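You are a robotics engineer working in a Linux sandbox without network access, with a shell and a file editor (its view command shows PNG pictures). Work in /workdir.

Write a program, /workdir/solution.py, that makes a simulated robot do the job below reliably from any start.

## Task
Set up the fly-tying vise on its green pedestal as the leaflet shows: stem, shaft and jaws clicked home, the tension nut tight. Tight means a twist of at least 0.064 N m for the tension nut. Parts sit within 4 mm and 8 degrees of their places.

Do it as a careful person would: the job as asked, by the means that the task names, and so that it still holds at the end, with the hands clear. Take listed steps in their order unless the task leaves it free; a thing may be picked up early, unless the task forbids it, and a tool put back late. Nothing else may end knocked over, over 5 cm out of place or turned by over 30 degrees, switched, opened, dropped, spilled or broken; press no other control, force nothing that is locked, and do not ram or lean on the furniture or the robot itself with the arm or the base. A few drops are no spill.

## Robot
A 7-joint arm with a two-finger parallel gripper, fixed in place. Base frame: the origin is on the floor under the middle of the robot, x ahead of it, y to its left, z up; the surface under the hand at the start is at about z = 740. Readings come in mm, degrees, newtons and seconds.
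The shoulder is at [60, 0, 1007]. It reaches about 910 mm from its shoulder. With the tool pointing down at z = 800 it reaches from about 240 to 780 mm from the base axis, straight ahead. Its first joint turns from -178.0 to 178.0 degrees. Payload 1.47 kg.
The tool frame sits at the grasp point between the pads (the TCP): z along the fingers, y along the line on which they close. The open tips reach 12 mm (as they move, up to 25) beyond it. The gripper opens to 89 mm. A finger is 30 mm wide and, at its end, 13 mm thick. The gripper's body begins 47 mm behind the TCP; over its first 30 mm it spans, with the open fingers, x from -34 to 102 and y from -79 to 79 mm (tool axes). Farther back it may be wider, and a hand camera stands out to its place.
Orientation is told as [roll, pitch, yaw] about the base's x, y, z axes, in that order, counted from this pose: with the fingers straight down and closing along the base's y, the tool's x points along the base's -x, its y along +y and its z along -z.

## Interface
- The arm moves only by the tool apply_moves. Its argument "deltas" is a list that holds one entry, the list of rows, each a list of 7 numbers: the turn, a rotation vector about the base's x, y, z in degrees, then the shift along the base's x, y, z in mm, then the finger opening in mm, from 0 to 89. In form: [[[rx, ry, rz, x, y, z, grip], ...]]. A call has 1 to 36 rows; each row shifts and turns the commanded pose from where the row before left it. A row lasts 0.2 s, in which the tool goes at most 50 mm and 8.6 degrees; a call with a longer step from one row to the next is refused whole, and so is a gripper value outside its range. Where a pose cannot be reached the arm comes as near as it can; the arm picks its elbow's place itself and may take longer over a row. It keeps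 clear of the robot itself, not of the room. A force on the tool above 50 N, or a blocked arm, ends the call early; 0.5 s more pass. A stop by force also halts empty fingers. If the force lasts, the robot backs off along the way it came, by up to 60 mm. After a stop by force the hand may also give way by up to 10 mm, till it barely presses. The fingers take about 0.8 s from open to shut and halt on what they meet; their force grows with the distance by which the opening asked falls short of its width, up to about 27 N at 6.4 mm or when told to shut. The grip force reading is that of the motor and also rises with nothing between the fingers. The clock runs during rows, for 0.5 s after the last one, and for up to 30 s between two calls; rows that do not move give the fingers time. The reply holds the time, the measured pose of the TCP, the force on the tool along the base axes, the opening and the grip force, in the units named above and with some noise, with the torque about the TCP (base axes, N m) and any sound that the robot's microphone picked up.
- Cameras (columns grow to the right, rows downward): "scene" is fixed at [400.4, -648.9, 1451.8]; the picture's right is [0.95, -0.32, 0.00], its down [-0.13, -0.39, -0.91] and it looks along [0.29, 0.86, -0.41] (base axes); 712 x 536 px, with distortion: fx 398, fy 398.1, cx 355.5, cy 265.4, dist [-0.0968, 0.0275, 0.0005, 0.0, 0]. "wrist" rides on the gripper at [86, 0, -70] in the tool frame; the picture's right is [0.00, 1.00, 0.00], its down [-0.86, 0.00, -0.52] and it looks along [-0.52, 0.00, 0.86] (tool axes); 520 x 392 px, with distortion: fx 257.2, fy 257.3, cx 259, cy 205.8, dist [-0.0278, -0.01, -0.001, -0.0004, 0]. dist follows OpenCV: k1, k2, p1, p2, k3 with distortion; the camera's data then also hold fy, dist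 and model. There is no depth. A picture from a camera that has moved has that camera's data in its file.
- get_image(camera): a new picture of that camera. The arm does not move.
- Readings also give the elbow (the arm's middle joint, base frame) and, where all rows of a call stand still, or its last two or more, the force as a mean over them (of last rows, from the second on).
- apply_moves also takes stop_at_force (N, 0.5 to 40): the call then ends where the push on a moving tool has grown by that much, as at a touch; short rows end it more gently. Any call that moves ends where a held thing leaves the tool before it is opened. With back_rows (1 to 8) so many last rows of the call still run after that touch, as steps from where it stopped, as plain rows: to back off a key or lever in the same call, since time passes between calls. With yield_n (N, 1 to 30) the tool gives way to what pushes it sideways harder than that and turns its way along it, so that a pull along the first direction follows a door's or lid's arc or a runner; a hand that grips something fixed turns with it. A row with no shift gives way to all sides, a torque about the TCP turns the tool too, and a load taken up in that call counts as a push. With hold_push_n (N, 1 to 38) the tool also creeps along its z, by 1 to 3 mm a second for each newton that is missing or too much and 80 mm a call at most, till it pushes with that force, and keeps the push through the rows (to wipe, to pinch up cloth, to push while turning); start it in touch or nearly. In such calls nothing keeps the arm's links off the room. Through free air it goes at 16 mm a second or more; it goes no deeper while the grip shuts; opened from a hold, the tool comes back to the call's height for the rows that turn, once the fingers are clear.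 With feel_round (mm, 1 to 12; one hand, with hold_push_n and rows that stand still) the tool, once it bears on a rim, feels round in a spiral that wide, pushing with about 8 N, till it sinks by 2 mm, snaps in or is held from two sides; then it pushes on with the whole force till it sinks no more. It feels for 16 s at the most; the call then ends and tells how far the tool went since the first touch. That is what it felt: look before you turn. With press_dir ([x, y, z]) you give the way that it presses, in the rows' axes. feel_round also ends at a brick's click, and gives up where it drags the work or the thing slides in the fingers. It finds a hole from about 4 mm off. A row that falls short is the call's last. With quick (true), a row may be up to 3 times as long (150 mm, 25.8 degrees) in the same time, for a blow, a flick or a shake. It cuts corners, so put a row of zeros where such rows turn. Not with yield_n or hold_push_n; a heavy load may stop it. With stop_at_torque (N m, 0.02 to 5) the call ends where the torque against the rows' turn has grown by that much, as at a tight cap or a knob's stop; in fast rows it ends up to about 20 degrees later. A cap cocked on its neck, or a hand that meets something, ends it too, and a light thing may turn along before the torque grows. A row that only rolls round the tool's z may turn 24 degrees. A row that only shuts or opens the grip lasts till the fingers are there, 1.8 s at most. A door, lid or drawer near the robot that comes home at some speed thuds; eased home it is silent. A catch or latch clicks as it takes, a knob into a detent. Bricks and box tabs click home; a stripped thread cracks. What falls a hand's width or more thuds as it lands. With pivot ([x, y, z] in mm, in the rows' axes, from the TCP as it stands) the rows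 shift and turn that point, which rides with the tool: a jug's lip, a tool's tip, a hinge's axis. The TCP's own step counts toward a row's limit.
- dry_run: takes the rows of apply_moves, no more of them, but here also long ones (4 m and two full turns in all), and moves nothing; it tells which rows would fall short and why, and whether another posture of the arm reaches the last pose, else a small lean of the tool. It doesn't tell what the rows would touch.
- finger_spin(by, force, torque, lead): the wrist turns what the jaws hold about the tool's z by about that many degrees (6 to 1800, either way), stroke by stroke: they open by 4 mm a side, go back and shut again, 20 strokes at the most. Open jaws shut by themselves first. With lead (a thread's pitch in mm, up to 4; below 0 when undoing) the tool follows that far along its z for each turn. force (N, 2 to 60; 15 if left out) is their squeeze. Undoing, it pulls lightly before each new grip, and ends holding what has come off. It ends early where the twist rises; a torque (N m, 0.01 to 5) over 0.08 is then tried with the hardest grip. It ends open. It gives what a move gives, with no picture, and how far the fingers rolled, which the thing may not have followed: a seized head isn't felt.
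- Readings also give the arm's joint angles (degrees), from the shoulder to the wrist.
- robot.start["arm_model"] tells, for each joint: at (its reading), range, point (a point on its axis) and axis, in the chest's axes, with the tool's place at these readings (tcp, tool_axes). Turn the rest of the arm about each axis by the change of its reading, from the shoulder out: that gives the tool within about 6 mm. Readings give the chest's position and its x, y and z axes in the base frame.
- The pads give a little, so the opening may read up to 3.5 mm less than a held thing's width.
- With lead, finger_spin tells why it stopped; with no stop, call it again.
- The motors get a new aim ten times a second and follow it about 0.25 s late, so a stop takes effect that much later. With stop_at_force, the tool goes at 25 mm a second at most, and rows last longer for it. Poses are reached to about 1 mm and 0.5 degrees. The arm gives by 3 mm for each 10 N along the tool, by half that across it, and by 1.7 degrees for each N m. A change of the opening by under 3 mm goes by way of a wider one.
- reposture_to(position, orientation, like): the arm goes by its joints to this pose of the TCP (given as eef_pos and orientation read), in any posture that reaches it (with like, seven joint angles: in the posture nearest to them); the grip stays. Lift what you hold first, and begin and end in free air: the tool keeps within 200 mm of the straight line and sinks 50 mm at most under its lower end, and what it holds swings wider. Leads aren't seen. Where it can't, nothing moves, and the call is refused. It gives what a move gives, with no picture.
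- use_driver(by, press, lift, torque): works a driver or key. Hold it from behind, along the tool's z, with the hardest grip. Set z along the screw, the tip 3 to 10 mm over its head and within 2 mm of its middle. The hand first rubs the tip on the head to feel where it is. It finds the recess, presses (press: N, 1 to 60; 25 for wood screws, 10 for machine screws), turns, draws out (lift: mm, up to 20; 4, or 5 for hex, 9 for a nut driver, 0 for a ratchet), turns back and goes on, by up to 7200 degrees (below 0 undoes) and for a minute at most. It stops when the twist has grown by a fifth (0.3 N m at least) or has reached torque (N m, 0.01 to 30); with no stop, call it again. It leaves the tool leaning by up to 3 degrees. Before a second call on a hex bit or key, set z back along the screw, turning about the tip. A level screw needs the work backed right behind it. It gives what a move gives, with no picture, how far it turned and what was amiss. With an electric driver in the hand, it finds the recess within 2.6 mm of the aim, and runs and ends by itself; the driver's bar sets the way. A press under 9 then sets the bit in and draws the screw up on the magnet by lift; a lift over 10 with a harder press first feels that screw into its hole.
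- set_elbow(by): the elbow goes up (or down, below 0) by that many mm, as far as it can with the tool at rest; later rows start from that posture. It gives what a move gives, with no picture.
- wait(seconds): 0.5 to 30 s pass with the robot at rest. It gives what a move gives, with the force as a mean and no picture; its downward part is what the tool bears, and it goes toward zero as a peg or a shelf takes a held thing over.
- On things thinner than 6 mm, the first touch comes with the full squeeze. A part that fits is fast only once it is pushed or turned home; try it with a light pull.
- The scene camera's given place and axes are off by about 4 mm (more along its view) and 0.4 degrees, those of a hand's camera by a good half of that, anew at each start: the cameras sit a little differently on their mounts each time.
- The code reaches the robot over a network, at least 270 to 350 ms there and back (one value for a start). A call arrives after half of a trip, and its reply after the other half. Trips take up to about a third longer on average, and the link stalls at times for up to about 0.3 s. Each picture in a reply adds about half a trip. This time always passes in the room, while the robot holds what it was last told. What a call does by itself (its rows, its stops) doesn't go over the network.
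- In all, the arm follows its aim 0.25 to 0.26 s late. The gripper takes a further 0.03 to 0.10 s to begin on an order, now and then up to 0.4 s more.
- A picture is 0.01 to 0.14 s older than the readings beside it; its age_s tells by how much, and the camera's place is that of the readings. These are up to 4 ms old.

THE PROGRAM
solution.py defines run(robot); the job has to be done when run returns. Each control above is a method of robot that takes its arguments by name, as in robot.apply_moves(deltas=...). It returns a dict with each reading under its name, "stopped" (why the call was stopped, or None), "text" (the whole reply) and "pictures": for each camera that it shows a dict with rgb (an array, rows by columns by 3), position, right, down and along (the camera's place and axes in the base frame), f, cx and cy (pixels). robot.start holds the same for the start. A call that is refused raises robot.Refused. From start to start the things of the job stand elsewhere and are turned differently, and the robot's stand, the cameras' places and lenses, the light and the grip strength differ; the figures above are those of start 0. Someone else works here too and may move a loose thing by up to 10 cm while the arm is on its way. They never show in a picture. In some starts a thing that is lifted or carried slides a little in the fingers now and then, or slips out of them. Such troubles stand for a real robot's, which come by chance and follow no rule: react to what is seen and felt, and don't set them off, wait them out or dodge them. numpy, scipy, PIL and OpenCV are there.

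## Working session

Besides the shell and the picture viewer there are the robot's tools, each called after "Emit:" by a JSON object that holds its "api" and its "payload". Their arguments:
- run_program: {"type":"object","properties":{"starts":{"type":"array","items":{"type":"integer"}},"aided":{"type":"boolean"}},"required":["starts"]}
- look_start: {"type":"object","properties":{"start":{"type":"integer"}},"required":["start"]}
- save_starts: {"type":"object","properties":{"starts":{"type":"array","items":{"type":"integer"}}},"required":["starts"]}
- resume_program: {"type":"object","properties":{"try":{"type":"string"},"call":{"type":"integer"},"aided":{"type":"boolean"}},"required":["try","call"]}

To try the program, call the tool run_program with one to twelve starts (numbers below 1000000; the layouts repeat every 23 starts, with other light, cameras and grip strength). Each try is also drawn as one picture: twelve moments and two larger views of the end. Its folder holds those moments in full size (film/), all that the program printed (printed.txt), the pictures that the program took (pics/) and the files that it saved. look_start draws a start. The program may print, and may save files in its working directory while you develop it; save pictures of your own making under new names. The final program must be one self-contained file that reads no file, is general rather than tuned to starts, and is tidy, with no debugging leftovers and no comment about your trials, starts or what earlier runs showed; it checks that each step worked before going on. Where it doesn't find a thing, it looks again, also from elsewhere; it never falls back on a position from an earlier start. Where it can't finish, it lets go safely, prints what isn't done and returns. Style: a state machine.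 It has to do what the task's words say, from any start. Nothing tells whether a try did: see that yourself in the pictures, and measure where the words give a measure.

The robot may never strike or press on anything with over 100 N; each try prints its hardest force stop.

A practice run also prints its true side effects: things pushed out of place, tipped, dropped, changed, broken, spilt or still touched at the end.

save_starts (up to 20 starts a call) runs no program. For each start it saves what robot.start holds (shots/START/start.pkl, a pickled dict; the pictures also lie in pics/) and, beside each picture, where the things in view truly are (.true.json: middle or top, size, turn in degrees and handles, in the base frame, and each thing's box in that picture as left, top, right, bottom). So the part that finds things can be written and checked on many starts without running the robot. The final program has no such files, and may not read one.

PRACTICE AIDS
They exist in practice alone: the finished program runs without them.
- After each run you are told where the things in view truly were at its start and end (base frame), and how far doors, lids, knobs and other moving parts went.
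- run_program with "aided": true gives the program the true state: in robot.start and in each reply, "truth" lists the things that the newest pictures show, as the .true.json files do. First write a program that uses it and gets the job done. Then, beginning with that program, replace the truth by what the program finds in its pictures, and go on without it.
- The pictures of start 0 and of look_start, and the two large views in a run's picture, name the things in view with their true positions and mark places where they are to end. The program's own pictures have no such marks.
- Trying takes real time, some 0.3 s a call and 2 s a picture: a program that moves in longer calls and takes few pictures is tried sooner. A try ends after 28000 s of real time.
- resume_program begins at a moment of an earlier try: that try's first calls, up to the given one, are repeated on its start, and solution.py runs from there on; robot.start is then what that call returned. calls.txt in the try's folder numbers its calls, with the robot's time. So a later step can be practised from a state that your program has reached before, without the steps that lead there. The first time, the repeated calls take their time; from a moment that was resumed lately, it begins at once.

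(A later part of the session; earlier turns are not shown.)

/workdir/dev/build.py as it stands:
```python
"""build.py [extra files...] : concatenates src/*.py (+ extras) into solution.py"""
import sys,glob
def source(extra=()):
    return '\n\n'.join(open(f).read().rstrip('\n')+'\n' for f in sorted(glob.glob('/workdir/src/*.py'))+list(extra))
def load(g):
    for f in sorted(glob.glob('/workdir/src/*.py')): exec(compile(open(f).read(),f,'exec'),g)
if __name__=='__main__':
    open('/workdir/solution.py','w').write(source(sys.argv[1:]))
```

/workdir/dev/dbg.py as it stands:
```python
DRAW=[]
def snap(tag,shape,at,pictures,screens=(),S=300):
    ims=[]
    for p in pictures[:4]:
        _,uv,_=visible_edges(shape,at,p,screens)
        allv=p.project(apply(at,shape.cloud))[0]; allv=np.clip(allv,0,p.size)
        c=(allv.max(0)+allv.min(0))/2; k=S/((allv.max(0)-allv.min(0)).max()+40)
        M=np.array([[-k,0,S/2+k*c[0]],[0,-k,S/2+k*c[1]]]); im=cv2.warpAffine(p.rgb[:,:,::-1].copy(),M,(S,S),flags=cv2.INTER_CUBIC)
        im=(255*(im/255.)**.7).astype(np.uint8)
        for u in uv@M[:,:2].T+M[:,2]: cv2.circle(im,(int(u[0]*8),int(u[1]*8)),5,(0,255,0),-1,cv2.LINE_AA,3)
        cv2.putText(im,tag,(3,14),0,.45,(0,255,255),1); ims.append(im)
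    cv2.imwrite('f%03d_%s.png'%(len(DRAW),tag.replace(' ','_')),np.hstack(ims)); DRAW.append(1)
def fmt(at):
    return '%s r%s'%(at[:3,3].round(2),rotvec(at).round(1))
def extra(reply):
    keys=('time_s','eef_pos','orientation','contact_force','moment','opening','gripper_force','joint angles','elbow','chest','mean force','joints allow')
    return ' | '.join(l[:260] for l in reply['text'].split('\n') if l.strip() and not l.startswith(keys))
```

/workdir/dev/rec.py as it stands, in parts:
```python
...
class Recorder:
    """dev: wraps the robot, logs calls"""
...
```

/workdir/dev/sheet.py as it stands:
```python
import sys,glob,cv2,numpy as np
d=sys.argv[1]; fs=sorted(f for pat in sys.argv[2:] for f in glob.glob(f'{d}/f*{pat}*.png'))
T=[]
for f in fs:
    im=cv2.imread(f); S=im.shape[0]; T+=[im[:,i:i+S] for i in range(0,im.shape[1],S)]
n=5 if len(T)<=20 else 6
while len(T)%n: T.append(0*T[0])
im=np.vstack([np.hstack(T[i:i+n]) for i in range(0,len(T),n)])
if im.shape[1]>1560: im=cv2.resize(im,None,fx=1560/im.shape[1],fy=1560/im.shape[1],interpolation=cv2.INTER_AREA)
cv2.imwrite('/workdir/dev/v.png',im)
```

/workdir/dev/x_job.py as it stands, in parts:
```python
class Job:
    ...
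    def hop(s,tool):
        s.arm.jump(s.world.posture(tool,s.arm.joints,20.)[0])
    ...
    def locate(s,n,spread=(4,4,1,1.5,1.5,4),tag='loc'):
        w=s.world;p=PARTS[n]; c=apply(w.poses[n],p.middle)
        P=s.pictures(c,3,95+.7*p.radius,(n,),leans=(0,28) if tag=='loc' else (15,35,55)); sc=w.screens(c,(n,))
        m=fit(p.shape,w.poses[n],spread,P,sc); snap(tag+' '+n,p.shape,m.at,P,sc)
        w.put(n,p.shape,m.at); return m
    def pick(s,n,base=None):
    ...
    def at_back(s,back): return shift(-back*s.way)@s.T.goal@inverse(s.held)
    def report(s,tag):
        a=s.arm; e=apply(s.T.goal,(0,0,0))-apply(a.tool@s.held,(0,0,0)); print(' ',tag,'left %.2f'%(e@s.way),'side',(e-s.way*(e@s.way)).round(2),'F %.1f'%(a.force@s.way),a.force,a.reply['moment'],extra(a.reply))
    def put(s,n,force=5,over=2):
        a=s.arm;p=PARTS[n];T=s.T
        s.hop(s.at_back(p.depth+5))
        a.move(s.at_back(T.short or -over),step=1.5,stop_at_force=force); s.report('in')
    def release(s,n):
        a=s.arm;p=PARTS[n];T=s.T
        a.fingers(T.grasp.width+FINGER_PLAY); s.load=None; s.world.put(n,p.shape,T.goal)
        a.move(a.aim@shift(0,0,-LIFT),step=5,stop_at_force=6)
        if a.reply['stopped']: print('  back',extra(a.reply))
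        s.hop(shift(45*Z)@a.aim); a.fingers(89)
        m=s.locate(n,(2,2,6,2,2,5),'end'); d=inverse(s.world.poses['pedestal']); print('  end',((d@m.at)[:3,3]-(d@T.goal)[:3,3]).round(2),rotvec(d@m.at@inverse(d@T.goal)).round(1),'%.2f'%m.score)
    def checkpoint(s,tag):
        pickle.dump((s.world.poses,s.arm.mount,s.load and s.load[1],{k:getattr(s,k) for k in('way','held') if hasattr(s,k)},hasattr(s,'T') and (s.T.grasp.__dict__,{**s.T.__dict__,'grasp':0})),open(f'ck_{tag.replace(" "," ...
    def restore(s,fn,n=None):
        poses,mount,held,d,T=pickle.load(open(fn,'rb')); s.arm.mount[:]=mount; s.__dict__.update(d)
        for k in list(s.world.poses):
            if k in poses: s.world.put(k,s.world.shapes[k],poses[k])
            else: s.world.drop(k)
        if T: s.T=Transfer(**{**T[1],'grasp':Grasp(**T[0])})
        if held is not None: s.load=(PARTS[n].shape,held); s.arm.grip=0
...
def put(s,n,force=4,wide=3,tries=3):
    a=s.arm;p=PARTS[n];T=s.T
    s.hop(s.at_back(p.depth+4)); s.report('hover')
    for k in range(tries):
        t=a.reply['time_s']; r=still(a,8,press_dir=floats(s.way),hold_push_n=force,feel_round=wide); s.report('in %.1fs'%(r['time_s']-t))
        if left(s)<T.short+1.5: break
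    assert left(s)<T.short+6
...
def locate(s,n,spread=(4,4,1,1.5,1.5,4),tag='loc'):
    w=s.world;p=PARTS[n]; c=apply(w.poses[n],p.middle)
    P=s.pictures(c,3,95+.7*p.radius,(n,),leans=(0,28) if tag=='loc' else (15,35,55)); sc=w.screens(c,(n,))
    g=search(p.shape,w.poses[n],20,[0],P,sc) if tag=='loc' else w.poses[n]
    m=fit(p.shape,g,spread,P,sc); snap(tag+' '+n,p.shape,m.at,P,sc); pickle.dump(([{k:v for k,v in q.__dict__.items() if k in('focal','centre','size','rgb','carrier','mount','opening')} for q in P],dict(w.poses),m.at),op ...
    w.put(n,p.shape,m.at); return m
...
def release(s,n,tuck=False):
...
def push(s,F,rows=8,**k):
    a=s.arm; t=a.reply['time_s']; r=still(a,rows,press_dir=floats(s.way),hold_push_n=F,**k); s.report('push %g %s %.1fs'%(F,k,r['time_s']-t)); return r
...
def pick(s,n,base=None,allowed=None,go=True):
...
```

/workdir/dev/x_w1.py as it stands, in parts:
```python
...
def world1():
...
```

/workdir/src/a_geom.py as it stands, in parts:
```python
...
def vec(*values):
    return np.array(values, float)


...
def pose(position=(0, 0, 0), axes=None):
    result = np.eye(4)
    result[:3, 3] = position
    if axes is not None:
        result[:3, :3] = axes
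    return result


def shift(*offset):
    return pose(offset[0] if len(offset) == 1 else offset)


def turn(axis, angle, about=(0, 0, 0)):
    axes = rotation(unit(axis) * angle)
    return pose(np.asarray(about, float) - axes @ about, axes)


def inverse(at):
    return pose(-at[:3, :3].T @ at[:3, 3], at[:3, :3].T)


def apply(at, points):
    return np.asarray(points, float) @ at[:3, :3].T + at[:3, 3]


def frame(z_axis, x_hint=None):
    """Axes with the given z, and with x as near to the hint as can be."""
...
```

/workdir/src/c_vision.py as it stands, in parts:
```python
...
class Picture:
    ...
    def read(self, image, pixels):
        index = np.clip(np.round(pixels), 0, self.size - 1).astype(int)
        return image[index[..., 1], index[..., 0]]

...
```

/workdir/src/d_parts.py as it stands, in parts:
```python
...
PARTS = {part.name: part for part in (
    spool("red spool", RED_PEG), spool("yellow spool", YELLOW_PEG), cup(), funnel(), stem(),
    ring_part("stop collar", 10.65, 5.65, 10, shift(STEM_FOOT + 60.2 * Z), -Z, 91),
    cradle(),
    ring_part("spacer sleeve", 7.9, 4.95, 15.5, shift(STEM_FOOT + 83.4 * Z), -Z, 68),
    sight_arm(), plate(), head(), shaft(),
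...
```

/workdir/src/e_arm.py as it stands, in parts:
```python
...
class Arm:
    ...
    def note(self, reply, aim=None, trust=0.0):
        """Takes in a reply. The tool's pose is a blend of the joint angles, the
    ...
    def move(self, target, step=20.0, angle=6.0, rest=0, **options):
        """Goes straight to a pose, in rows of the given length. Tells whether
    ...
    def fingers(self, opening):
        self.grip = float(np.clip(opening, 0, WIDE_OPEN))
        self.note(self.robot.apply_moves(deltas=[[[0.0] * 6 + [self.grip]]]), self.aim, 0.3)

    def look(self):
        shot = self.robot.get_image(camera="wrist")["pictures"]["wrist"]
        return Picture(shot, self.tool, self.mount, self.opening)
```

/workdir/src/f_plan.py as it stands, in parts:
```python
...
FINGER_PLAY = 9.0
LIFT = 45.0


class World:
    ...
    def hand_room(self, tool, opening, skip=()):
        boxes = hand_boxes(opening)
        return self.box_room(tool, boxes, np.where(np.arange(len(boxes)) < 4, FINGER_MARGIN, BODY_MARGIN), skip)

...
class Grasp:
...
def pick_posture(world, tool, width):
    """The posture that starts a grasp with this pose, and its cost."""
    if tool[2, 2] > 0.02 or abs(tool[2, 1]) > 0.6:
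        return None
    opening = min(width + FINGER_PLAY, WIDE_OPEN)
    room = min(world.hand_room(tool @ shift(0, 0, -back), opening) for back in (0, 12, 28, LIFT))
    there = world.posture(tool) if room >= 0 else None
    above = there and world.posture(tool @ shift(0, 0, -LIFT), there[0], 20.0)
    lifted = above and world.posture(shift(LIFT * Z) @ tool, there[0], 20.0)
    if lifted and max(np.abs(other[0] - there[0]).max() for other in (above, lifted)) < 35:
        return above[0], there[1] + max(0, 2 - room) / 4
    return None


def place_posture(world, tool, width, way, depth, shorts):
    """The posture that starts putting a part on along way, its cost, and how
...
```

Emit:
{"api": "resume_program", "payload": {"try": "027_start1", "call": 600, "aided": true}}

```text
start 1: the program ran to its end; ended at 1311 s after 31 calls; force stops 0; side effects: none; picture: runs/028_start1/film.png
truly, at the start (base frame, mm): vise pedestal middle [545.0, 237.0, 759.0], turned -135.0 degrees; thread spool middle [175.0, 629.0, 754.0], turned -150.0 degrees; thread spool middle [109.0, 578.0, 754.0], turned -67.0 degrees; stacker cup middle [696.0, 139.0, 764.0], turned 168.0 degrees; stacker funnel middle [463.0, 118.0, 758.0], turned 6.0 degrees; stop collar middle [60.0, 395.0, 745.0], turned -35.0 degrees; bobbin cradle middle [341.0, 209.0, 784.0], turned -32.0 degrees; spacer sleeve middle [382.0, 302.0, 748.0], turned 158.0 degrees; sight plate arm middle [401.0, 468.0, 756.0], turned -174.0 degrees; sight plate middle [303.0, 535.0, 779.0], turned -46.0 degrees; vise head middle [647.0, 148.0, 769.0], turned -134.0 degrees; friction washer middle [687.0, -1.0, 750.0], turned 45.0 degrees; crank handle middle [632.0, -114.0, 752.0], turned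 85.0 degrees; vise stem middle [243.0, 582.0, 824.0], turned -46.0 degrees; rotary shaft middle [740.0, 58.0, 770.0], turned -134.0 degrees; tension nut middle [597.0, 22.0, 761.0], turned -44.0 degrees
truly, at the end (base frame, mm): vise pedestal middle [543.0, 238.0, 759.0], turned -104.0 degrees; thread spool middle [516.0, 267.0, 770.0], turned -163.0 degrees; thread spool middle [507.0, 229.0, 770.0], turned -94.0 degrees; stacker cup middle [527.0, 306.0, 772.0], turned -133.0 degrees; stacker funnel middle [528.0, 307.0, 782.0], turned 50.0 degrees; stop collar middle [549.0, 185.0, 821.0], turned -109.0 degrees; bobbin cradle middle [567.0, 253.0, 869.0], turned -104.0 degrees; spacer sleeve middle [549.0, 185.0, 849.0], turned 111.0 degrees; sight plate arm middle [581.0, 234.0, 864.0], turned -103.0 degrees; sight plate middle [615.0, 273.0, 891.0], turned -103.0 degrees; vise head middle [549.0, 186.0, 912.0], turned 166.0 degrees; friction washer middle [545.0, 170.0, 919.0], turned -14.0 degrees; crank handle middle [545.0, 163.0, 949.0], turned -14.0 degrees; vise stem middle [549.0, 185.0, 832.0], turned -103.0 degrees; rotary shaft middle [551.0, 193.0, 905.0], turned 166.0 degrees; tension nut middle [541.0, 152.0, 920.0], turned 166.0 degrees
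.1 ] [0.01, 0.01, 0.01] fingers rolled: 360.0 | strokes: 4
[-27.9  24.2  13.6 128.2  85.5  85.5  60. ] 33.0 1226.1 {'stopped': None, 'time_s': 1226.1, 'eef_pos': [536.4, 127.2, 920.2], 'orientation': [88.9, -58.5, -12.7], 'contact_force': [0.0, -0.2, 0.0], 'mean force': [0.12, -0.09, -0.1], 'moment': [0.01, 0.01, 0.01], 'opening': 33.0, 'gripper_force': 0.0, 'fingers rolled': 360.0, 'strokes': 4}
[('crank handle', array([ 73.4,  18.9, 209. ]), -13.0, 90), ('rotary shaft', array([ 42.8,  17.6, 165. ]), 167.0, 90), ('tension nut', array([ 87.7,  19.3, 180. ]), 169.0, 90)]
  spin left 4.65 side [ 1.3  -0.3   1.01] F 0.3 [0.   0.3  0.04] [-0.05, -0.03, -0.02] fingers rolled: 360.0 | strokes: 4
[-25.2  23.7  10.9 128.3  86.   86.2  60.2] 32.4 1254.0 {'stopped': None, 'time_s': 1254.0, 'eef_pos': [535.5, 126.3, 919.0], 'orientation': [88.3, -58.4, -12.1], 'contact_force': [0.7, -1.1, -0.2], 'mean force': [0.0, 0.3, 0.04], 'moment': [-0.05, -0.03, -0.02], 'opening': 32.4, 'gripper_force': 0.1, 'fingers rolled': 360.0, 'strokes': 4}
[('crank handle', array([ 73.2,  19.9, 209. ]), -14.0, 90), ('rotary shaft', array([ 42.6,  18.5, 165. ]), 166.0, 90), ('tension nut', array([ 87. ,  18.1, 180. ]), 167.0, 90)]
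  spin left 4.56 side [ 0.73 -0.17  0.43] F -0.1 [-0.03 -0.08  0.13] [0.0, 0.02, -0.04] fingers rolled: 360.0 | strokes: 4
[-23.6  23.6   9.2 128.1  86.3  86.7  60.2] 32.9 1282.4 {'stopped': None, 'time_s': 1282.4, 'eef_pos': [534.4, 127.5, 920.8], 'orientation': [88.1, -58.5, -11.8], 'contact_force': [-0.4, 0.3, -0.1], 'mean force': [-0.03, -0.08, 0.13], 'moment': [0.0, 0.02, -0.04], 'opening': 32.9, 'gripper_force': 0.1, 'fingers rolled': 360.0, 'strokes': 4}
[('crank handle', array([ 73.2,  19.9, 209. ]), -14.0, 90), ('rotary shaft', array([ 42.6,  18.5, 165. ]), 166.0, 90), ('tension nut', array([ 85.8,  18.9, 180. ]), 167.0, 90)]
  spin left 3.56 side [ 0.44 -0.1   0.32] F -0.1 [ 0.16 -0.14  0.05] [0.02, 0.0, 0.01] fingers rolled: 360.0 | strokes: 4
[-22.6  23.4   8.3 128.1  86.5  86.8  60.4] 32.9 1310.3 {'stopped': None, 'time_s': 1310.3, 'eef_pos': [536.2, 128.6, 920.9], 'orientation': [87.8, -58.4, -11.6], 'contact_force': [-0.2, 0.2, 0.4], 'mean force': [0.16, -0.14, 0.05], 'moment': [0.02, 0.0, 0.01], 'opening': 32.9, 'gripper_force': 0.1, 'fingers rolled': 360.0, 'strokes': 4}
[('crank handle', array([ 73.2,  19.9, 209. ]), -14.0, 90), ('rotary shaft', array([ 42.6,  18.5, 165. ]), 166.0, 90), ('tension nut', array([ 84.8,  18.6, 180. ]), 166.0, 90)]
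```

```bash
cd /workdir; python dev/sheet.py runs/028_start1 _; head -32 runs/028_start1/printed.txt | cut -c1-500
```

```text
== tension nut call 12 [596.37  22.55 756.62] r[ -0.4  -0.3 -44. ] 0.67
 pick True slack 11.7 lean 0 off [-0.38 -0.01 -0.03] open 21.8 w 21.3 28.5 [-0.09 -0.09 -0.02] 
 lift 21.8 [-1.1  0.2 -0.9] 
 hand [0.41 0.05 0.63] [-0.1 -0.1 -0. ] 0.63 87 open 21.8
CK tension nut_held call 621
[ 0.    0.   28.19] r[  0. 180.   0.] [-30.8  24.2  11.6 127.6  81.7  88.6  59.9]
  hover left 12.49 side [ 0.08 -0.02  0.11] F 0.3 [0.3 0.2 0.1] [0.0, 0.0, -0.01] 
  push 3 {} 3.2s left 5.65 side [ 0.09 -0.03 -0.82] F -1.7 [-0.41 -1.67  0.59] [-0.04, 0.0, -0.06] 
CK touch call 623
time_s: 1198.5
eef_pos: [535.6, 126.1, 921.6]
orientation: [88.9, -58.9, -12.7]
contact_force: [1.1, -1.6, 0.7]
mean force: [-0.41, -1.67, 0.59]
moment: [-0.04, 0.0, -0.06]
opening: 21.8
gripper_force: 28.0
joint angles: [-32.3, 24.6, 18.3, 128.1, 84.4, 83.9, 59.9]
elbow: [211.3, -75.1, 1254.0]
joints allow a turn about the tool's z of: [110.0, -230.0]
chest position: [-0.0, 0.0, 1007.6]
chest axes: [[1.0, 0.0, 0.0], [0.0, 1.0, 0.0001], [0.0, -0.0001, 1.0]]
  spin left 5.22 side [ 0.48 -0.11  0.74] F -0.1 [ 0.12 -0.09 -0.1 ] [0.01, 0.01, 0.01] fingers rolled: 360.0 | strokes: 4
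[-27.9  24.2  13.6 128.2  85.5  85.5  60. ] 33.0 1226.1 {'stopped': None, 'time_s': 1226.1, 'eef_pos': [536.4, 127.2, 920.2], 'orientation': [88.9, -58.5, -12.7], 'contact_force': [0.0, -0.2, 0.0], 'mean force': [0.12, -0.09, -0.1], 'moment': [0.01, 0.01, 0.01], 'opening': 33.0, 'gripper_force': 0.0, 'fingers rolled': 360.0, 'strokes': 4}
[('crank handle', array([ 73.4,  18.9, 209. ]), -13.0, 90), ('rotary shaft', array([ 42.8,  17.6, 165. ]), 167.0, 90), ('tension nut', array([ 87.7,  19.3, 180. ]), 169.0, 90)]
  spin left 4.65 side [ 1.3  -0.3   1.01] F 0.3 [0.   0.3  0.04] [-0.05, -0.03, -0.02] fingers rolled: 360.0 | strokes: 4
[-25.2  23.7  10.9 128.3  86.   86.2  60.2] 32.4 1254.0 {'stopped': None, 'time_s': 1254.0, 'eef_pos': [535.5, 126.3, 919.0], 'orientation': [88.3, -58.4, -12.1], 'contact_force': [0.7, -1.1, -0.2], 'mean force': [0.0, 0.3, 0.04], 'moment': [-0.05, -0.03, -0.02], 'opening': 32.4, 'gripper_force': 0.1, 'fingers rolled': 360.0, 'strokes': 4}
[('crank handle', array([ 73.2,  19.9, 209. ]), -14.0, 90), ('rotary shaft', array([ 42.6,  18.5, 165. ]), 166.0, 90), ('tension nut', array([ 87. ,  18.1, 180. ]), 167.0, 90)]
  spin left 4.56 side [ 0.73 -0.17  0.43] F -0.1 [-0.03 -0.08  0.13] [0.0, 0.02, -0.04] fingers rolled: 360.0 | strokes: 4
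[-23.6  23.6   9.2 128.1  86.3  86.7  60.2] 32.9 1282.4 {'stopped': None, 'time_s': 1282.4, 'eef_pos': [534.4, 127.5, 920.8], 'orientation': [88.1, -58.5, -11.8], 'contact_force': [-0.4, 0.3, -0.1], 'mean force': [-0.03, -0.08, 0.13], 'moment': [0.0, 0.02, -0.04], 'opening': 32.9, 'gripper_force': 0.1, 'fingers rolled': 360.0, 'strokes': 4}
[('crank handle', array([ 73.2,  19.9, 209. ]), -14.0, 90), ('rotary shaft', array([ 42.6,  18.5, 165. ]), 166.0, 90), ('tension nut', array([ 85.8,  18.9, 180. ]), 167.0, 90)]
  spin left 3.56 side [ 0.44 -0.1   0.32] F -0.1 [ 0.16 -0.14  0.05] [0.02, 0.0, 0.01] fingers rolled: 360.0 | strokes: 4
```

```bash
cd /workdir
tail -1 runs/028_start1/calls.txt
cat > dev/x_run.py <<'E'
BASE=631
def twist(a,k=8):
    v=[]
    for _ in range(k): r=a.robot.wait(seconds=.5); a.note(r,a.aim); v.append(vec(*r['moment'])@a.tool[:3,2])
    return '%.3f+-%.3f'%(np.mean(v),np.std(v)/k**.5)
def run(robot):
    np.set_printoptions(suppress=True,linewidth=200)
    R=Recorder(robot); J=Job(R); J.restore('/workdir/runs/028_start1/ck_touch.pkl','tension nut'); a=J.arm; w=J.world; a.grip=33
    def tr(): a.look(); print([(t['name'],apply(inverse(w.poses['pedestal']),t['centre']).round(1),t['yaw'],t['tilt']) for t in R.last if t['name'] in('tension nut','crank handle','friction washer')])
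    J.hop(J.at_back(2.5))
    for k in range(4):
        r=R.finger_spin(by=720,force=15,torque=.075,lead=1); a.note(r); J.report('spin'); print(r['stopped']); tr()
        if r['stopped'] or r['fingers rolled']<700: break
    J.checkpoint('spun'); print('free',twist(a))
    J.hop(J.at_back(.8)); a.fingers(0); print('shut',a.opening,twist(a))
    for k in range(14):
        a.move(a.aim@turn(Z,4 if k<8 else 10),angle=1); print(k,a.joints[6],twist(a),a.opening,extra(a.reply))
        if 'heard' in a.reply['text']: break
    a.fingers(33); tr()
E
python dev/build.py dev/rec.py dev/dbg.py dev/x_w1.py dev/x_job.py dev/x_run.py
```

```text
631 1310.7 s get_image
```

Emit:
{"api": "resume_program", "payload": {"try": "028_start1", "call": 631, "aided": true}}

```text
start 1: the program ran to its end; ended at 1581 s after 150 calls; force stops 0; side effects: none; picture: runs/029_start1/film.png
truly, at the start (base frame, mm): vise pedestal middle [545.0, 237.0, 759.0], turned -135.0 degrees; thread spool middle [175.0, 629.0, 754.0], turned -150.0 degrees; thread spool middle [109.0, 578.0, 754.0], turned -67.0 degrees; stacker cup middle [696.0, 139.0, 764.0], turned 168.0 degrees; stacker funnel middle [463.0, 118.0, 758.0], turned 6.0 degrees; stop collar middle [60.0, 395.0, 745.0], turned -35.0 degrees; bobbin cradle middle [341.0, 209.0, 784.0], turned -32.0 degrees; spacer sleeve middle [382.0, 302.0, 748.0], turned 158.0 degrees; sight plate arm middle [401.0, 468.0, 756.0], turned -174.0 degrees; sight plate middle [303.0, 535.0, 779.0], turned -46.0 degrees; vise head middle [647.0, 148.0, 769.0], turned -134.0 degrees; friction washer middle [687.0, -1.0, 750.0], turned 45.0 degrees; crank handle middle [632.0, -114.0, 752.0], turned 85.0 degrees;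 vise stem middle [243.0, 582.0, 824.0], turned -46.0 degrees; rotary shaft middle [740.0, 58.0, 770.0], turned -134.0 degrees; tension nut middle [597.0, 22.0, 761.0], turned -44.0 degrees
truly, at the end (base frame, mm): vise pedestal middle [543.0, 238.0, 759.0], turned -104.0 degrees; thread spool middle [516.0, 267.0, 770.0], turned -163.0 degrees; thread spool middle [507.0, 229.0, 770.0], turned -94.0 degrees; stacker cup middle [527.0, 306.0, 772.0], turned -133.0 degrees; stacker funnel middle [528.0, 307.0, 782.0], turned 50.0 degrees; stop collar middle [549.0, 185.0, 821.0], turned -109.0 degrees; bobbin cradle middle [567.0, 253.0, 869.0], turned -105.0 degrees; spacer sleeve middle [549.0, 185.0, 849.0], turned 111.0 degrees; sight plate arm middle [581.0, 234.0, 864.0], turned -103.0 degrees; sight plate middle [615.0, 274.0, 891.0], turned -103.0 degrees; vise head middle [549.0, 186.0, 912.0], turned 167.0 degrees; friction washer middle [545.0, 170.0, 919.0], turned -13.0 degrees; crank handle middle [545.0, 163.0, 949.0], turned -13.0 degrees; vise stem middle [549.0, 185.0, 832.0], turned -103.0 degrees; rotary shaft middle [550.0, 193.0, 905.0], turned 167.0 degrees; tension nut middle [542.0, 153.0, 920.0], turned 168.0 degrees
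  spin left 0.69 side [-0.07  0.03  1.47] F 0.1 [ 0.05  0.08 -0.23] [-0.04, 0.01, -0.02] fingers rolled: 693.0 | strokes: 7 | stopped: the twist at the wrist rose to the torque asked for
the twist at the wrist rose to the torque asked for
[('friction washer', array([ 66.1,  19.2, 179. ]), -13.0, 90), ('crank handle', array([ 73.2,  19.9, 209. ]), -13.0, 90), ('tension nut', array([ 83.6,  19.3, 180. ]), 169.0, 90)]
CK spun call 635
free -0.015+-0.006
shut 21.9 -0.011+-0.007
0 63.9 -0.038+-0.007 21.9 
1 67.6 -0.109+-0.005 21.9 
2 71.6 -0.090+-0.006 21.9 
3 75.8 -0.050+-0.004 21.9 
4 79.7 -0.046+-0.008 21.7 
5 84.0 0.037+-0.010 20.5 
6 87.9 -0.006+-0.005 20.4 
7 91.7 -0.042+-0.008 20.4 
8 101.4 -0.243+-0.007 21.2 
9 111.5 -0.173+-0.005 22.0 
10 121.6 -0.070+-0.006 22.0 
11 131.6 0.029+-0.009 20.6 
12 141.0 -0.291+-0.007 20.6 
13 151.6 -0.194+-0.008 21.6 
[('friction washer', array([ 66.4,  18.2, 179. ]), -13.0, 90), ('crank handle', array([ 73.2,  19.9, 209. ]), -13.0, 90), ('tension nut', array([ 83.6,  19.3, 180. ]), 168.0, 90)]
```

```bash
cd /workdir; head -12 runs/029_start1/printed.txt | cut -c1-500
```

```text
  spin left 0.69 side [-0.07  0.03  1.47] F 0.1 [ 0.05  0.08 -0.23] [-0.04, 0.01, -0.02] fingers rolled: 693.0 | strokes: 7 | stopped: the twist at the wrist rose to the torque asked for
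the twist at the wrist rose to the torque asked for
[('friction washer', array([ 66.1,  19.2, 179. ]), -13.0, 90), ('crank handle', array([ 73.2,  19.9, 209. ]), -13.0, 90), ('tension nut', array([ 83.6,  19.3, 180. ]), 169.0, 90)]
CK spun call 635
free -0.015+-0.006
shut 21.9 -0.011+-0.007
0 63.9 -0.038+-0.007 21.9 
1 67.6 -0.109+-0.005 21.9 
2 71.6 -0.090+-0.006 21.9 
3 75.8 -0.050+-0.004 21.9 
4 79.7 -0.046+-0.008 21.7 
5 84.0 0.037+-0.010 20.5 
```

```bash
cd /workdir
cat > dev/x_run.py <<'E'
BASE=631
def run(robot):
    np.set_printoptions(suppress=True,linewidth=200)
    R=Recorder(robot); J=Job(R); J.restore('/workdir/runs/028_start1/ck_touch.pkl','tension nut'); a=J.arm; w=J.world; a.grip=33
    J.hop(J.at_back(2.5))
    for k in range(4):
        r=R.finger_spin(by=1080,force=15,torque=.15,lead=1); a.note(r); J.report('spin'); print(r['stopped'])
        if r['stopped'] or r['fingers rolled']<1000: break
    J.release('tension nut'); J.locate('shaft',(2,2,2,3,3,3),'end'); print('shaft',fmt(inverse(w.poses['pedestal']@PARTS['shaft'].goal)@w.poses['shaft'])); J.checkpoint('nut')
    n='jaws'; p=PARTS[n]
    J.pick(n,'shaft'); J.checkpoint(n+'_held'); print(fmt(J.T.grasp.tool),a.joints)
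    J.hop(J.at_back(p.depth+7)); J.report('hover')
    for F in (3,3,5,7):
        r=J.push(F,14)
        if 'heard' in r['text']: break
    else: return
    J.release(n); J.checkpoint(n)
E
python dev/build.py dev/rec.py dev/dbg.py dev/x_w1.py dev/x_job.py dev/x_run.py
```

```text
(no output)
```

Emit:
{"api": "resume_program", "payload": {"try": "028_start1", "call": 631, "aided": true}}

```text
start 1: the program crashed; ended at 1453 s after 51 calls; force stops 0; side effects: vise jaws is still touched; picture: runs/030_start1/film.png
truly, at the start (base frame, mm): vise pedestal middle [545.0, 237.0, 759.0], turned -135.0 degrees; thread spool middle [175.0, 629.0, 754.0], turned -150.0 degrees; thread spool middle [109.0, 578.0, 754.0], turned -67.0 degrees; stacker cup middle [696.0, 139.0, 764.0], turned 168.0 degrees; stacker funnel middle [463.0, 118.0, 758.0], turned 6.0 degrees; stop collar middle [60.0, 395.0, 745.0], turned -35.0 degrees; bobbin cradle middle [341.0, 209.0, 784.0], turned -32.0 degrees; spacer sleeve middle [382.0, 302.0, 748.0], turned 158.0 degrees; sight plate arm middle [401.0, 468.0, 756.0], turned -174.0 degrees; sight plate middle [303.0, 535.0, 779.0], turned -46.0 degrees; vise head middle [647.0, 148.0, 769.0], turned -134.0 degrees; friction washer middle [687.0, -1.0, 750.0], turned 45.0 degrees; crank handle middle [632.0, -114.0, 752.0], turned 85.0 degrees; vise stem middle [243.0, 582.0, 824.0], turned -46.0 degrees; rotary shaft middle [740.0, 58.0, 770.0], turned -134.0 degrees; tension nut middle [597.0, 22.0, 761.0], turned -44.0 degrees
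truly, at the end (base frame, mm): vise pedestal middle [543.0, 238.0, 759.0], turned -104.0 degrees; thread spool middle [516.0, 267.0, 770.0], turned -163.0 degrees; thread spool middle [506.0, 229.0, 770.0], turned -95.0 degrees; stacker cup middle [527.0, 306.0, 772.0], turned -133.0 degrees; stacker funnel middle [527.0, 306.0, 782.0], turned 50.0 degrees; stop collar middle [548.0, 187.0, 822.0], turned -110.0 degrees; bobbin cradle middle [568.0, 255.0, 868.0], turned -107.0 degrees; sight plate arm middle [581.0, 236.0, 864.0], turned -105.0 degrees; sight plate middle [617.0, 275.0, 889.0], turned -105.0 degrees; vise head middle [547.0, 191.0, 912.0], turned 166.0 degrees; crank handle middle [541.0, 170.0, 951.0], turned -14.0 degrees; vise stem middle [547.0, 187.0, 833.0], turned -104.0 degrees; rotary shaft middle [548.0, 198.0, 906.0], turned 166.0 degrees; tension nut middle [538.0, 159.0, 922.0], turned 175.0 degrees; vise jaw middle [609.0, 82.0, 797.0], turned -135.0 degrees; head parts board middle [648.0, 27.0, 764.0], turned -44.0 degrees
  spin left 0.54 side [-0.15  0.05  1.5 ] F -0.2 [-0.32 -0.14 -0.03] [0.03, 0.0, -0.02] fingers rolled: 717.0 | strokes: 7 | stopped: the twist at the wrist rose to the torque asked for
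the twist at the wrist rose to the torque asked for
  end [ 1.29 -0.18  0.67] [-0.   0.4  1.1] 0.77
  true tension nut [ 83.6  19.3 180. ] model [ 82.4  18.  180. ] [20.0, 20.0, 10.0]
shaft [ 0.06  0.39 -0.36] r[-1.4 -0.   1.2]
CK nut call 664
== jaws call 44 [636.91  60.17 757.12] r[  0.1  -1.4 -44.3] 0.62
 pick True slack 11.9 lean 9 off [-0.89 -0.94  1.41] open 17.9 w 17.9 28.2 [0.32 0.27 0.04] 
 pull [ 0.1  0.1 -0.5] 
 lift 17.9 [-0.2 -0.9  0.4] heard: pop | stopped in row 13: the force on the tool changed by as much as was asked; the commanded pose now lies on the row's line, as far along as the tool got
Traceback (most recent call last):
  File "solution.py", line 1283, in run
    J.pick(n,'shaft'); J.checkpoint(n+'_held'); print(fmt(J.T.grasp.tool),a.joints)
    ~~~~~~^^^^^^^^^^^
  File "solution.py", line 1269, in pick
    s.travel(T.before); s.inhand(n)
    ~~~~~~~~^^^^^^^^^^
  File "solution.py", line 1135, in travel
    for j in s.world.route(s.arm.joints,q,s.arm.opening,s.load): s.arm.jump(j)
             ~~~~~~~~~~~~~^^^^^^^^^^^^^^^^^^^^^^^^^^^^^^^^^^^^^
  File "solution.py", line 933, in route
    raise Setback("no clear way for the arm")
<run_path>.Setback: no clear way for the arm
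```

```bash
cd /workdir; python dev/sheet.py runs/030_start1 _; head -7 runs/030_start1/printed.txt | cut -c1-500
```

```text
  spin left 0.54 side [-0.15  0.05  1.5 ] F -0.2 [-0.32 -0.14 -0.03] [0.03, 0.0, -0.02] fingers rolled: 717.0 | strokes: 7 | stopped: the twist at the wrist rose to the torque asked for
the twist at the wrist rose to the torque asked for
  end [ 1.29 -0.18  0.67] [-0.   0.4  1.1] 0.77
  true tension nut [ 83.6  19.3 180. ] model [ 82.4  18.  180. ] [20.0, 20.0, 10.0]
shaft [ 0.06  0.39 -0.36] r[-1.4 -0.   1.2]
CK nut call 664
== jaws call 44 [636.91  60.17 757.12] r[  0.1  -1.4 -44.3] 0.62
```

View /workdir/dev/v.png

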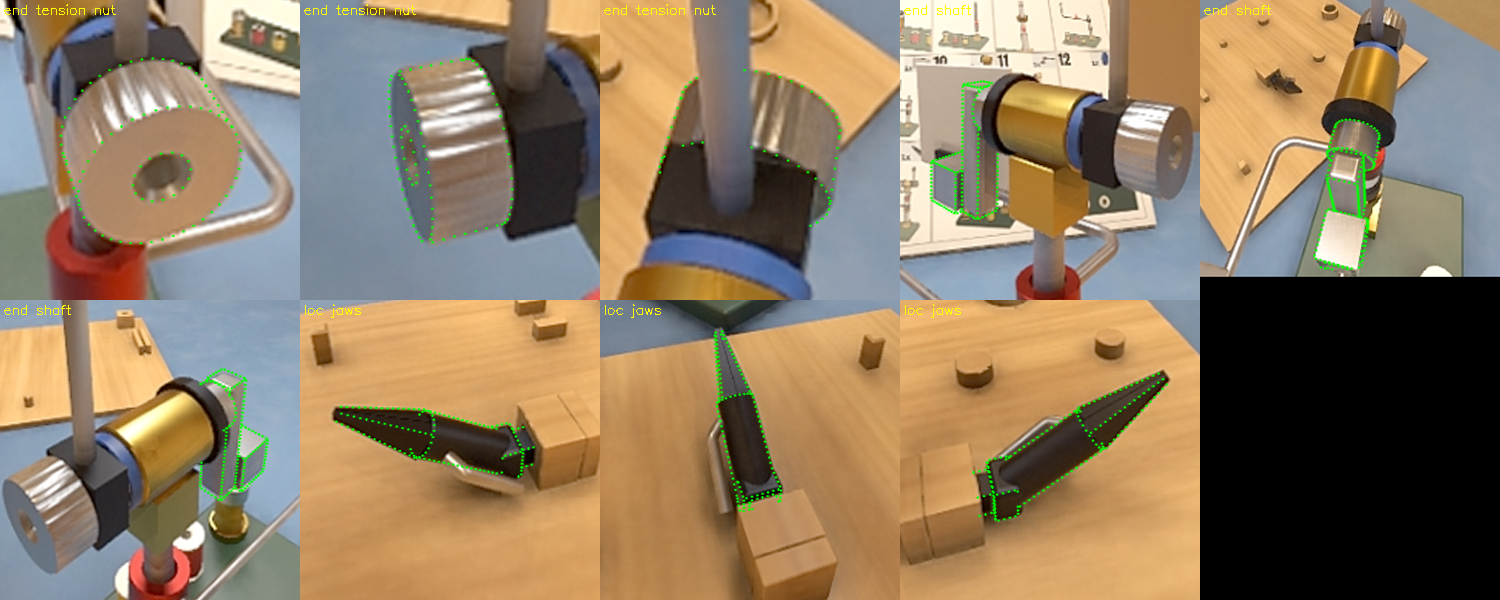

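```bash
cd /workdir
python - <<'E'
s=open('/workdir/src/f_plan.py').read()
s=s.replace("""    room = min(world.hand_room(tool @ shift(0, 0, -back), opening) for back in (0, 12, 28, LIFT))
""","""    room = min(world.hand_room(tool @ shift(0, 0, -back), opening) for back in (0, 12, 28, LIFT))
    if room >= 0 and min(world.hand_room(shift(up * Z + PULL) @ tool, opening) for up in (25, 45, 65, 100)) < 5:
        return None
""").replace("LIFT = 45.0","LIFT = 45.0\nPULL = np.zeros(3)")
open('/workdir/src/f_plan.py','w').write(s)
E
cat > dev/x_run.py <<'E'
BASE=664
def run(robot):
    np.set_printoptions(suppress=True,linewidth=200)
    R=Recorder(robot); J=Job(R); J.restore('/workdir/runs/030_start1/ck_nut.pkl'); a=J.arm; w=J.world
    n='jaws'; p=PARTS[n]; PULL[:]=-19*w.poses[n][:3,0]
    J.pick(n,'shaft'); J.checkpoint(n+'_held'); print(fmt(J.T.grasp.tool),a.joints)
    J.hop(J.at_back(p.depth+7)); J.report('hover'); a.look()
    for F in (3,3,5,7):
        r=J.push(F,14)
        if 'heard' in r['text']: break
    else: return
    J.release(n); J.checkpoint(n)
E
python dev/build.py dev/rec.py dev/dbg.py dev/x_w1.py dev/x_job.py dev/x_run.py
```

```text
(no output)
```

Emit:
{"api": "resume_program", "payload": {"try": "030_start1", "call": 664, "aided": true}}

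```text
start 1: the program crashed; ended at 1454 s after 19 calls; force stops 0; side effects: vise jaws is still touched; vise board b does not stay where it was left; picture: runs/031_start1/film.png
truly, at the start (base frame, mm): vise pedestal middle [545.0, 237.0, 759.0], turned -135.0 degrees; thread spool middle [175.0, 629.0, 754.0], turned -150.0 degrees; thread spool middle [109.0, 578.0, 754.0], turned -67.0 degrees; stacker cup middle [696.0, 139.0, 764.0], turned 168.0 degrees; stacker funnel middle [463.0, 118.0, 758.0], turned 6.0 degrees; stop collar middle [60.0, 395.0, 745.0], turned -35.0 degrees; bobbin cradle middle [341.0, 209.0, 784.0], turned -32.0 degrees; spacer sleeve middle [382.0, 302.0, 748.0], turned 158.0 degrees; sight plate arm middle [401.0, 468.0, 756.0], turned -174.0 degrees; sight plate middle [303.0, 535.0, 779.0], turned -46.0 degrees; vise head middle [647.0, 148.0, 769.0], turned -134.0 degrees; friction washer middle [687.0, -1.0, 750.0], turned 45.0 degrees; crank handle middle [632.0, -114.0, 752.0], turned 85.0 degrees; vise stem middle [243.0, 582.0, 824.0], turned -46.0 degrees; rotary shaft middle [740.0, 58.0, 770.0], turned -134.0 degrees; tension nut middle [597.0, 22.0, 761.0], turned -44.0 degrees
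truly, at the end (base frame, mm): vise pedestal middle [543.0, 238.0, 759.0], turned -104.0 degrees; thread spool middle [516.0, 267.0, 770.0], turned -163.0 degrees; thread spool middle [506.0, 229.0, 770.0], turned -94.0 degrees; stacker cup middle [527.0, 306.0, 772.0], turned -133.0 degrees; stacker funnel middle [528.0, 307.0, 782.0], turned 50.0 degrees; stop collar middle [549.0, 185.0, 821.0], turned -109.0 degrees; bobbin cradle middle [566.0, 253.0, 869.0], turned -105.0 degrees; spacer sleeve middle [549.0, 185.0, 849.0], turned 111.0 degrees; sight plate arm middle [581.0, 234.0, 864.0], turned -103.0 degrees; sight plate middle [615.0, 273.0, 891.0], turned -103.0 degrees; vise head middle [549.0, 186.0, 912.0], turned 167.0 degrees; crank handle middle [545.0, 163.0, 949.0], turned -13.0 degrees; vise stem middle [549.0, 185.0, 832.0], turned -103.0 degrees; rotary shaft middle [550.0, 193.0, 905.0], turned 167.0 degrees; tension nut middle [542.0, 153.0, 920.0], turned 169.0 degrees; vise jaw middle [614.0, 74.0, 807.0], turned -135.0 degrees
== jaws call 12 [636.96  59.89 756.8 ] r[  0.1  -1.4 -44.4] 0.64
 pick True slack 13.9 lean 11 off [-0.04 -0.33 -0.62] open 11.9 w 17.9 27.6 [-1.45  0.36  3.37] 
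 pull [-0.9  0.6  1.8] stopped in row 10: the force on the tool changed by as much as was asked; the commanded pose now lies on the row's line, as far along as the tool got
 lift 11.6 [-0.6 -0.7 -3.6] 
Traceback (most recent call last):
  File "solution.py", line 1281, in run
    J.pick(n,'shaft'); J.checkpoint(n+'_held'); print(fmt(J.T.grasp.tool),a.joints)
    ~~~~~~^^^^^^^^^^^
  File "solution.py", line 1270, in pick
    a.move(shift(LIFT*Z)@a.aim,step=3,stop_at_force=10); print(' lift',a.opening,a.force,extra(a.reply)); assert a.opening>T.grasp.width-4
                                                                                                                 ^^^^^^^^^^^^^^^^^^^^^^^^^
AssertionError
```

```bash
cd /workdir; python dev/sheet.py runs/031_start1 _; head -5 runs/031_start1/printed.txt | cut -c1-500
```

```text
== jaws call 12 [636.96  59.89 756.8 ] r[  0.1  -1.4 -44.4] 0.64
 pick True slack 13.9 lean 11 off [-0.04 -0.33 -0.62] open 11.9 w 17.9 27.6 [-1.45  0.36  3.37] 
 pull [-0.9  0.6  1.8] stopped in row 10: the force on the tool changed by as much as was asked; the commanded pose now lies on the row's line, as far along as the tool got
 lift 11.6 [-0.6 -0.7 -3.6] 
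Traceback (most recent call last):
```

View /workdir/dev/v.png

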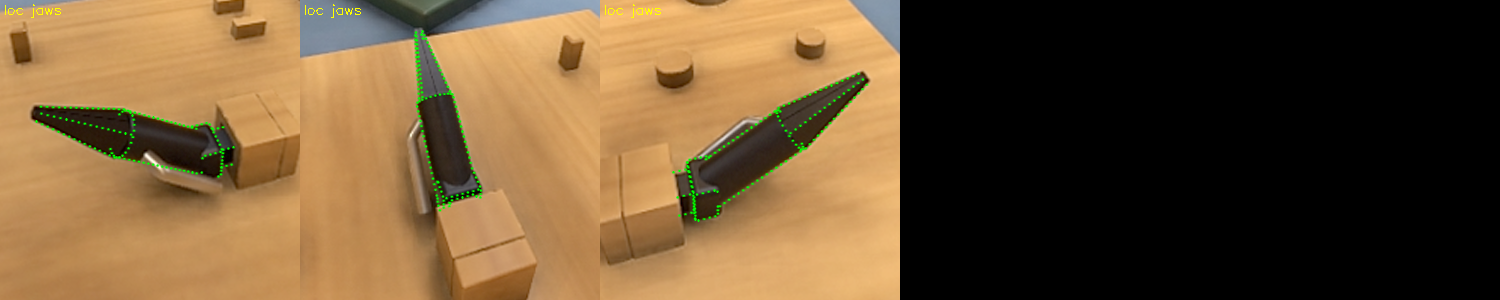

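```bash
cd /workdir
cat > dev/x_run.py <<'E'
BASE=664
def run(robot):
    global grasps
    np.set_printoptions(suppress=True,linewidth=200)
    R=Recorder(robot); J=Job(R); J.restore('/workdir/runs/030_start1/ck_nut.pkl'); a=J.arm; w=J.world
    n='jaws'; p=PARTS[n]; PULL[:]=-19*w.poses[n][:3,0]
    grasps=lambda part:[Grasp(turn(Y,l,(-14,0,2))@pose((-17.5,-3.1,z+25.2),frame(-Z,k*X)),17.9,abs(l)/10+z/10+1) for l in (0,-10,10,-20,20) for z in(-4,-2) for k in(1,-1)]
    J.pick(n,'shaft'); J.checkpoint(n+'_held'); print(fmt(J.T.grasp.tool),a.joints)
    J.hop(J.at_back(p.depth+7)); J.report('hover'); a.look()
    for F in (3,3,5,7):
        r=J.push(F,14)
        if 'heard' in r['text']: break
    else: return
    J.release(n); J.checkpoint(n)
E
python dev/build.py dev/rec.py dev/dbg.py dev/x_w1.py dev/x_job.py dev/x_run.py
```

```text
(no output)
```

Emit:
{"api": "resume_program", "payload": {"try": "030_start1", "call": 664, "aided": true}}

```text
start 1: the program crashed; ended at 1434 s after 12 calls; force stops 0; side effects: none; picture: runs/032_start1/film.png
truly, at the start (base frame, mm): vise pedestal middle [545.0, 237.0, 759.0], turned -135.0 degrees; thread spool middle [175.0, 629.0, 754.0], turned -150.0 degrees; thread spool middle [109.0, 578.0, 754.0], turned -67.0 degrees; stacker cup middle [696.0, 139.0, 764.0], turned 168.0 degrees; stacker funnel middle [463.0, 118.0, 758.0], turned 6.0 degrees; stop collar middle [60.0, 395.0, 745.0], turned -35.0 degrees; bobbin cradle middle [341.0, 209.0, 784.0], turned -32.0 degrees; spacer sleeve middle [382.0, 302.0, 748.0], turned 158.0 degrees; sight plate arm middle [401.0, 468.0, 756.0], turned -174.0 degrees; sight plate middle [303.0, 535.0, 779.0], turned -46.0 degrees; vise head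 middle [647.0, 148.0, 769.0], turned -134.0 degrees; friction washer middle [687.0, -1.0, 750.0], turned 45.0 degrees; crank handle middle [632.0, -114.0, 752.0], turned 85.0 degrees; vise stem middle [243.0, 582.0, 824.0], turned -46.0 degrees; rotary shaft middle [740.0, 58.0, 770.0], turned -134.0 degrees; tension nut middle [597.0, 22.0, 761.0], turned -44.0 degrees
truly, at the end (base frame, mm): vise pedestal middle [543.0, 238.0, 759.0], turned -104.0 degrees; thread spool middle [516.0, 267.0, 770.0], turned -163.0 degrees; thread spool middle [507.0, 229.0, 770.0], turned -94.0 degrees; stacker cup middle [527.0, 306.0, 772.0], turned -133.0 degrees; stacker funnel middle [528.0, 307.0, 782.0], turned 50.0 degrees; stop collar middle [549.0, 185.0, 821.0], turned -109.0 degrees; bobbin cradle middle [567.0, 253.0, 869.0], turned -104.0 degrees; spacer sleeve middle [549.0, 185.0, 849.0], turned 111.0 degrees; sight plate arm middle [581.0, 234.0, 864.0], turned -103.0 degrees; sight plate middle [615.0, 273.0, 891.0], turned -103.0 degrees; vise head middle [549.0, 186.0, 912.0], turned 167.0 degrees; crank handle middle [545.0, 163.0, 949.0], turned -13.0 degrees; vise stem middle [549.0, 185.0, 832.0], turned -103.0 degrees; rotary shaft middle [551.0, 193.0, 905.0], turned 167.0 degrees; tension nut middle [542.0, 153.0, 920.0], turned 169.0 degrees; vise jaw middle [623.0, 68.0, 768.0], turned -134.0 degrees
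== jaws call 12 [636.97  59.85 756.96] r[ -0.1  -1.4 -44.3] 0.66
Traceback (most recent call last):
  File "solution.py", line 1283, in run
    J.pick(n,'shaft'); J.checkpoint(n+'_held'); print(fmt(J.T.grasp.tool),a.joints)
    ~~~~~~^^^^^^^^^^^
  File "solution.py", line 1260, in pick
    T=s.T=plan_transfer(w,p,w.poses[n],ped@p.goal,s.way,p.depth,allowed); tool=T.at@T.grasp.tool
                                                                               ^^^^
AttributeError: 'NoneType' object has no attribute 'at'
```

```bash
cd /workdir; python dev/sheet.py runs/032_start1 hand end
```

```text
Traceback (most recent call last):
  File "/workdir/dev/sheet.py", line 8, in <module>
    im=np.vstack([np.hstack(T[i:i+n]) for i in range(0,len(T),n)])
    return _nx.concatenate(arrs, 0, dtype=dtype, casting=casting)
           ~~~~~~~~~~~~~~~^^^^^^^^^^^^^^^^^^^^^^^^^^^^^^^^^^^^^^^
ValueError: need at least one array to concatenate
```

View /workdir/dev/v.png

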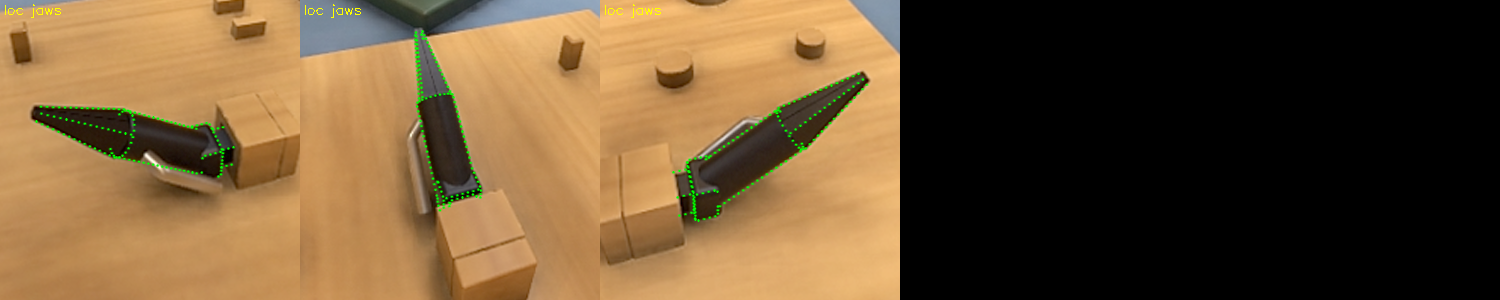

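```bash
cd /workdir && cat > dev/t_y.py <<'E'
import build; build.load(globals()); exec(open('/workdir/dev/x_w1.py').read())
import pickle
w=world1(); poses=pickle.load(open('/workdir/runs/030_start1/ck_nut.pkl','rb'))[0]
for k in poses: w.put(k,w.shapes[k],poses[k])
p=PARTS['jaws']; at=w.poses['jaws']; ped=w.poses['shaft']@inverse(PARTS['shaft'].goal); PULL[:]=-19*at[:3,0]
for l in (0,-10,10,-20,20,-32,32,-45,45,60):
  for k in (1,-1):
    for x in (-17.5,-20):
      g=turn(Y,l,(-14,0,2))@pose((x,-3.1,-3+25.2),frame(-Z,k*X))
      T=at@g;G=ped@p.goal@g
      print(l,k,x,'pick %.1f'%w.hand_room(T,27),'lift %.1f'%min(w.hand_room(shift(up*Z+PULL)@T,27) for up in(25,45,65,100)),'place %.1f'%w.hand_room(G,27),pick_posture(w,T,17.9) is not None,place_posture(w,G,17.9,ped[:3,0],14,(0,)) is not None)
E
cd dev; python t_y.py
```

```text
0 1 -17.5 pick 3.0 lift 5.7 place -20.1 True False
0 1 -20 pick 3.0 lift 5.7 place -20.1 True False
0 -1 -17.5 pick 3.0 lift -22.3 place 2.4 False True
0 -1 -20 pick 3.0 lift -22.3 place 4.4 False True
-10 1 -17.5 pick 1.6 lift 3.9 place -4.2 False False
-10 1 -20 pick 1.2 lift 1.8 place -4.2 False False
-10 -1 -17.5 pick -1.1 lift -22.6 place 2.4 False True
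-10 -1 -20 pick -1.1 lift -22.6 place 3.9 False True
10 1 -17.5 pick 2.8 lift 5.0 place -22.6 False False
10 1 -20 pick 3.0 lift 5.1 place -22.6 True False
10 -1 -17.5 pick 2.8 lift -15.3 place 1.8 False True
10 -1 -20 pick 3.0 lift -17.6 place 3.4 False True
-20 1 -17.5 pick -1.3 lift -14.3 place 2.0 False True
-20 1 -20 pick -2.1 lift -14.3 place 3.8 False True
-20 -1 -17.5 pick -1.3 lift -22.4 place 2.0 False True
-20 -1 -20 pick -2.1 lift -22.4 place 3.8 False True
20 1 -17.5 pick 1.1 lift 4.5 place -22.7 False False
20 1 -20 pick 2.0 lift 4.7 place -22.7 False False
20 -1 -17.5 pick 1.1 lift 1.3 place -10.1 False False
20 -1 -20 pick 2.0 lift -0.7 place -7.6 False False
-32 1 -17.5 pick -4.3 lift -30.0 place 2.2 False True
-32 1 -20 pick -5.6 lift -31.4 place 0.6 False False
-32 -1 -17.5 pick -4.3 lift -30.0 place 2.2 False True
-32 -1 -20 pick -5.6 lift -31.4 place 0.6 False False
32 1 -17.5 pick -0.6 lift 3.4 place -20.3 False False
32 1 -20 pick 0.7 lift 4.1 place -20.7 False False
32 -1 -17.5 pick -0.6 lift 3.4 place -20.3 False False
32 -1 -20 pick 0.7 lift 4.1 place -17.8 False False
-45 1 -17.5 pick -6.9 lift -41.5 place -5.6 False False
-45 1 -20 pick -8.7 lift -41.8 place -5.6 False False
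-45 -1 -17.5 pick -27.7 lift -41.5 place -5.6 False False
-45 -1 -20 pick -29.4 lift -41.8 place -5.6 False False
45 1 -17.5 pick -14.7 lift 3.3 place -41.9 False False
45 1 -20 pick -12.9 lift 4.6 place -42.0 False False
45 -1 -17.5 pick -2.0 lift 3.3 place -41.9 False False
45 -1 -20 pick -0.2 lift 4.6 place -42.0 False False
60 1 -17.5 pick -49.3 lift -24.3 place -41.3 False False
60 1 -20 pick -47.1 lift -22.1 place -40.3 False False
60 -1 -17.5 pick -2.8 lift 3.5 place -41.3 False False
60 -1 -20 pick -0.6 lift 4.9 place -40.3 False False
```

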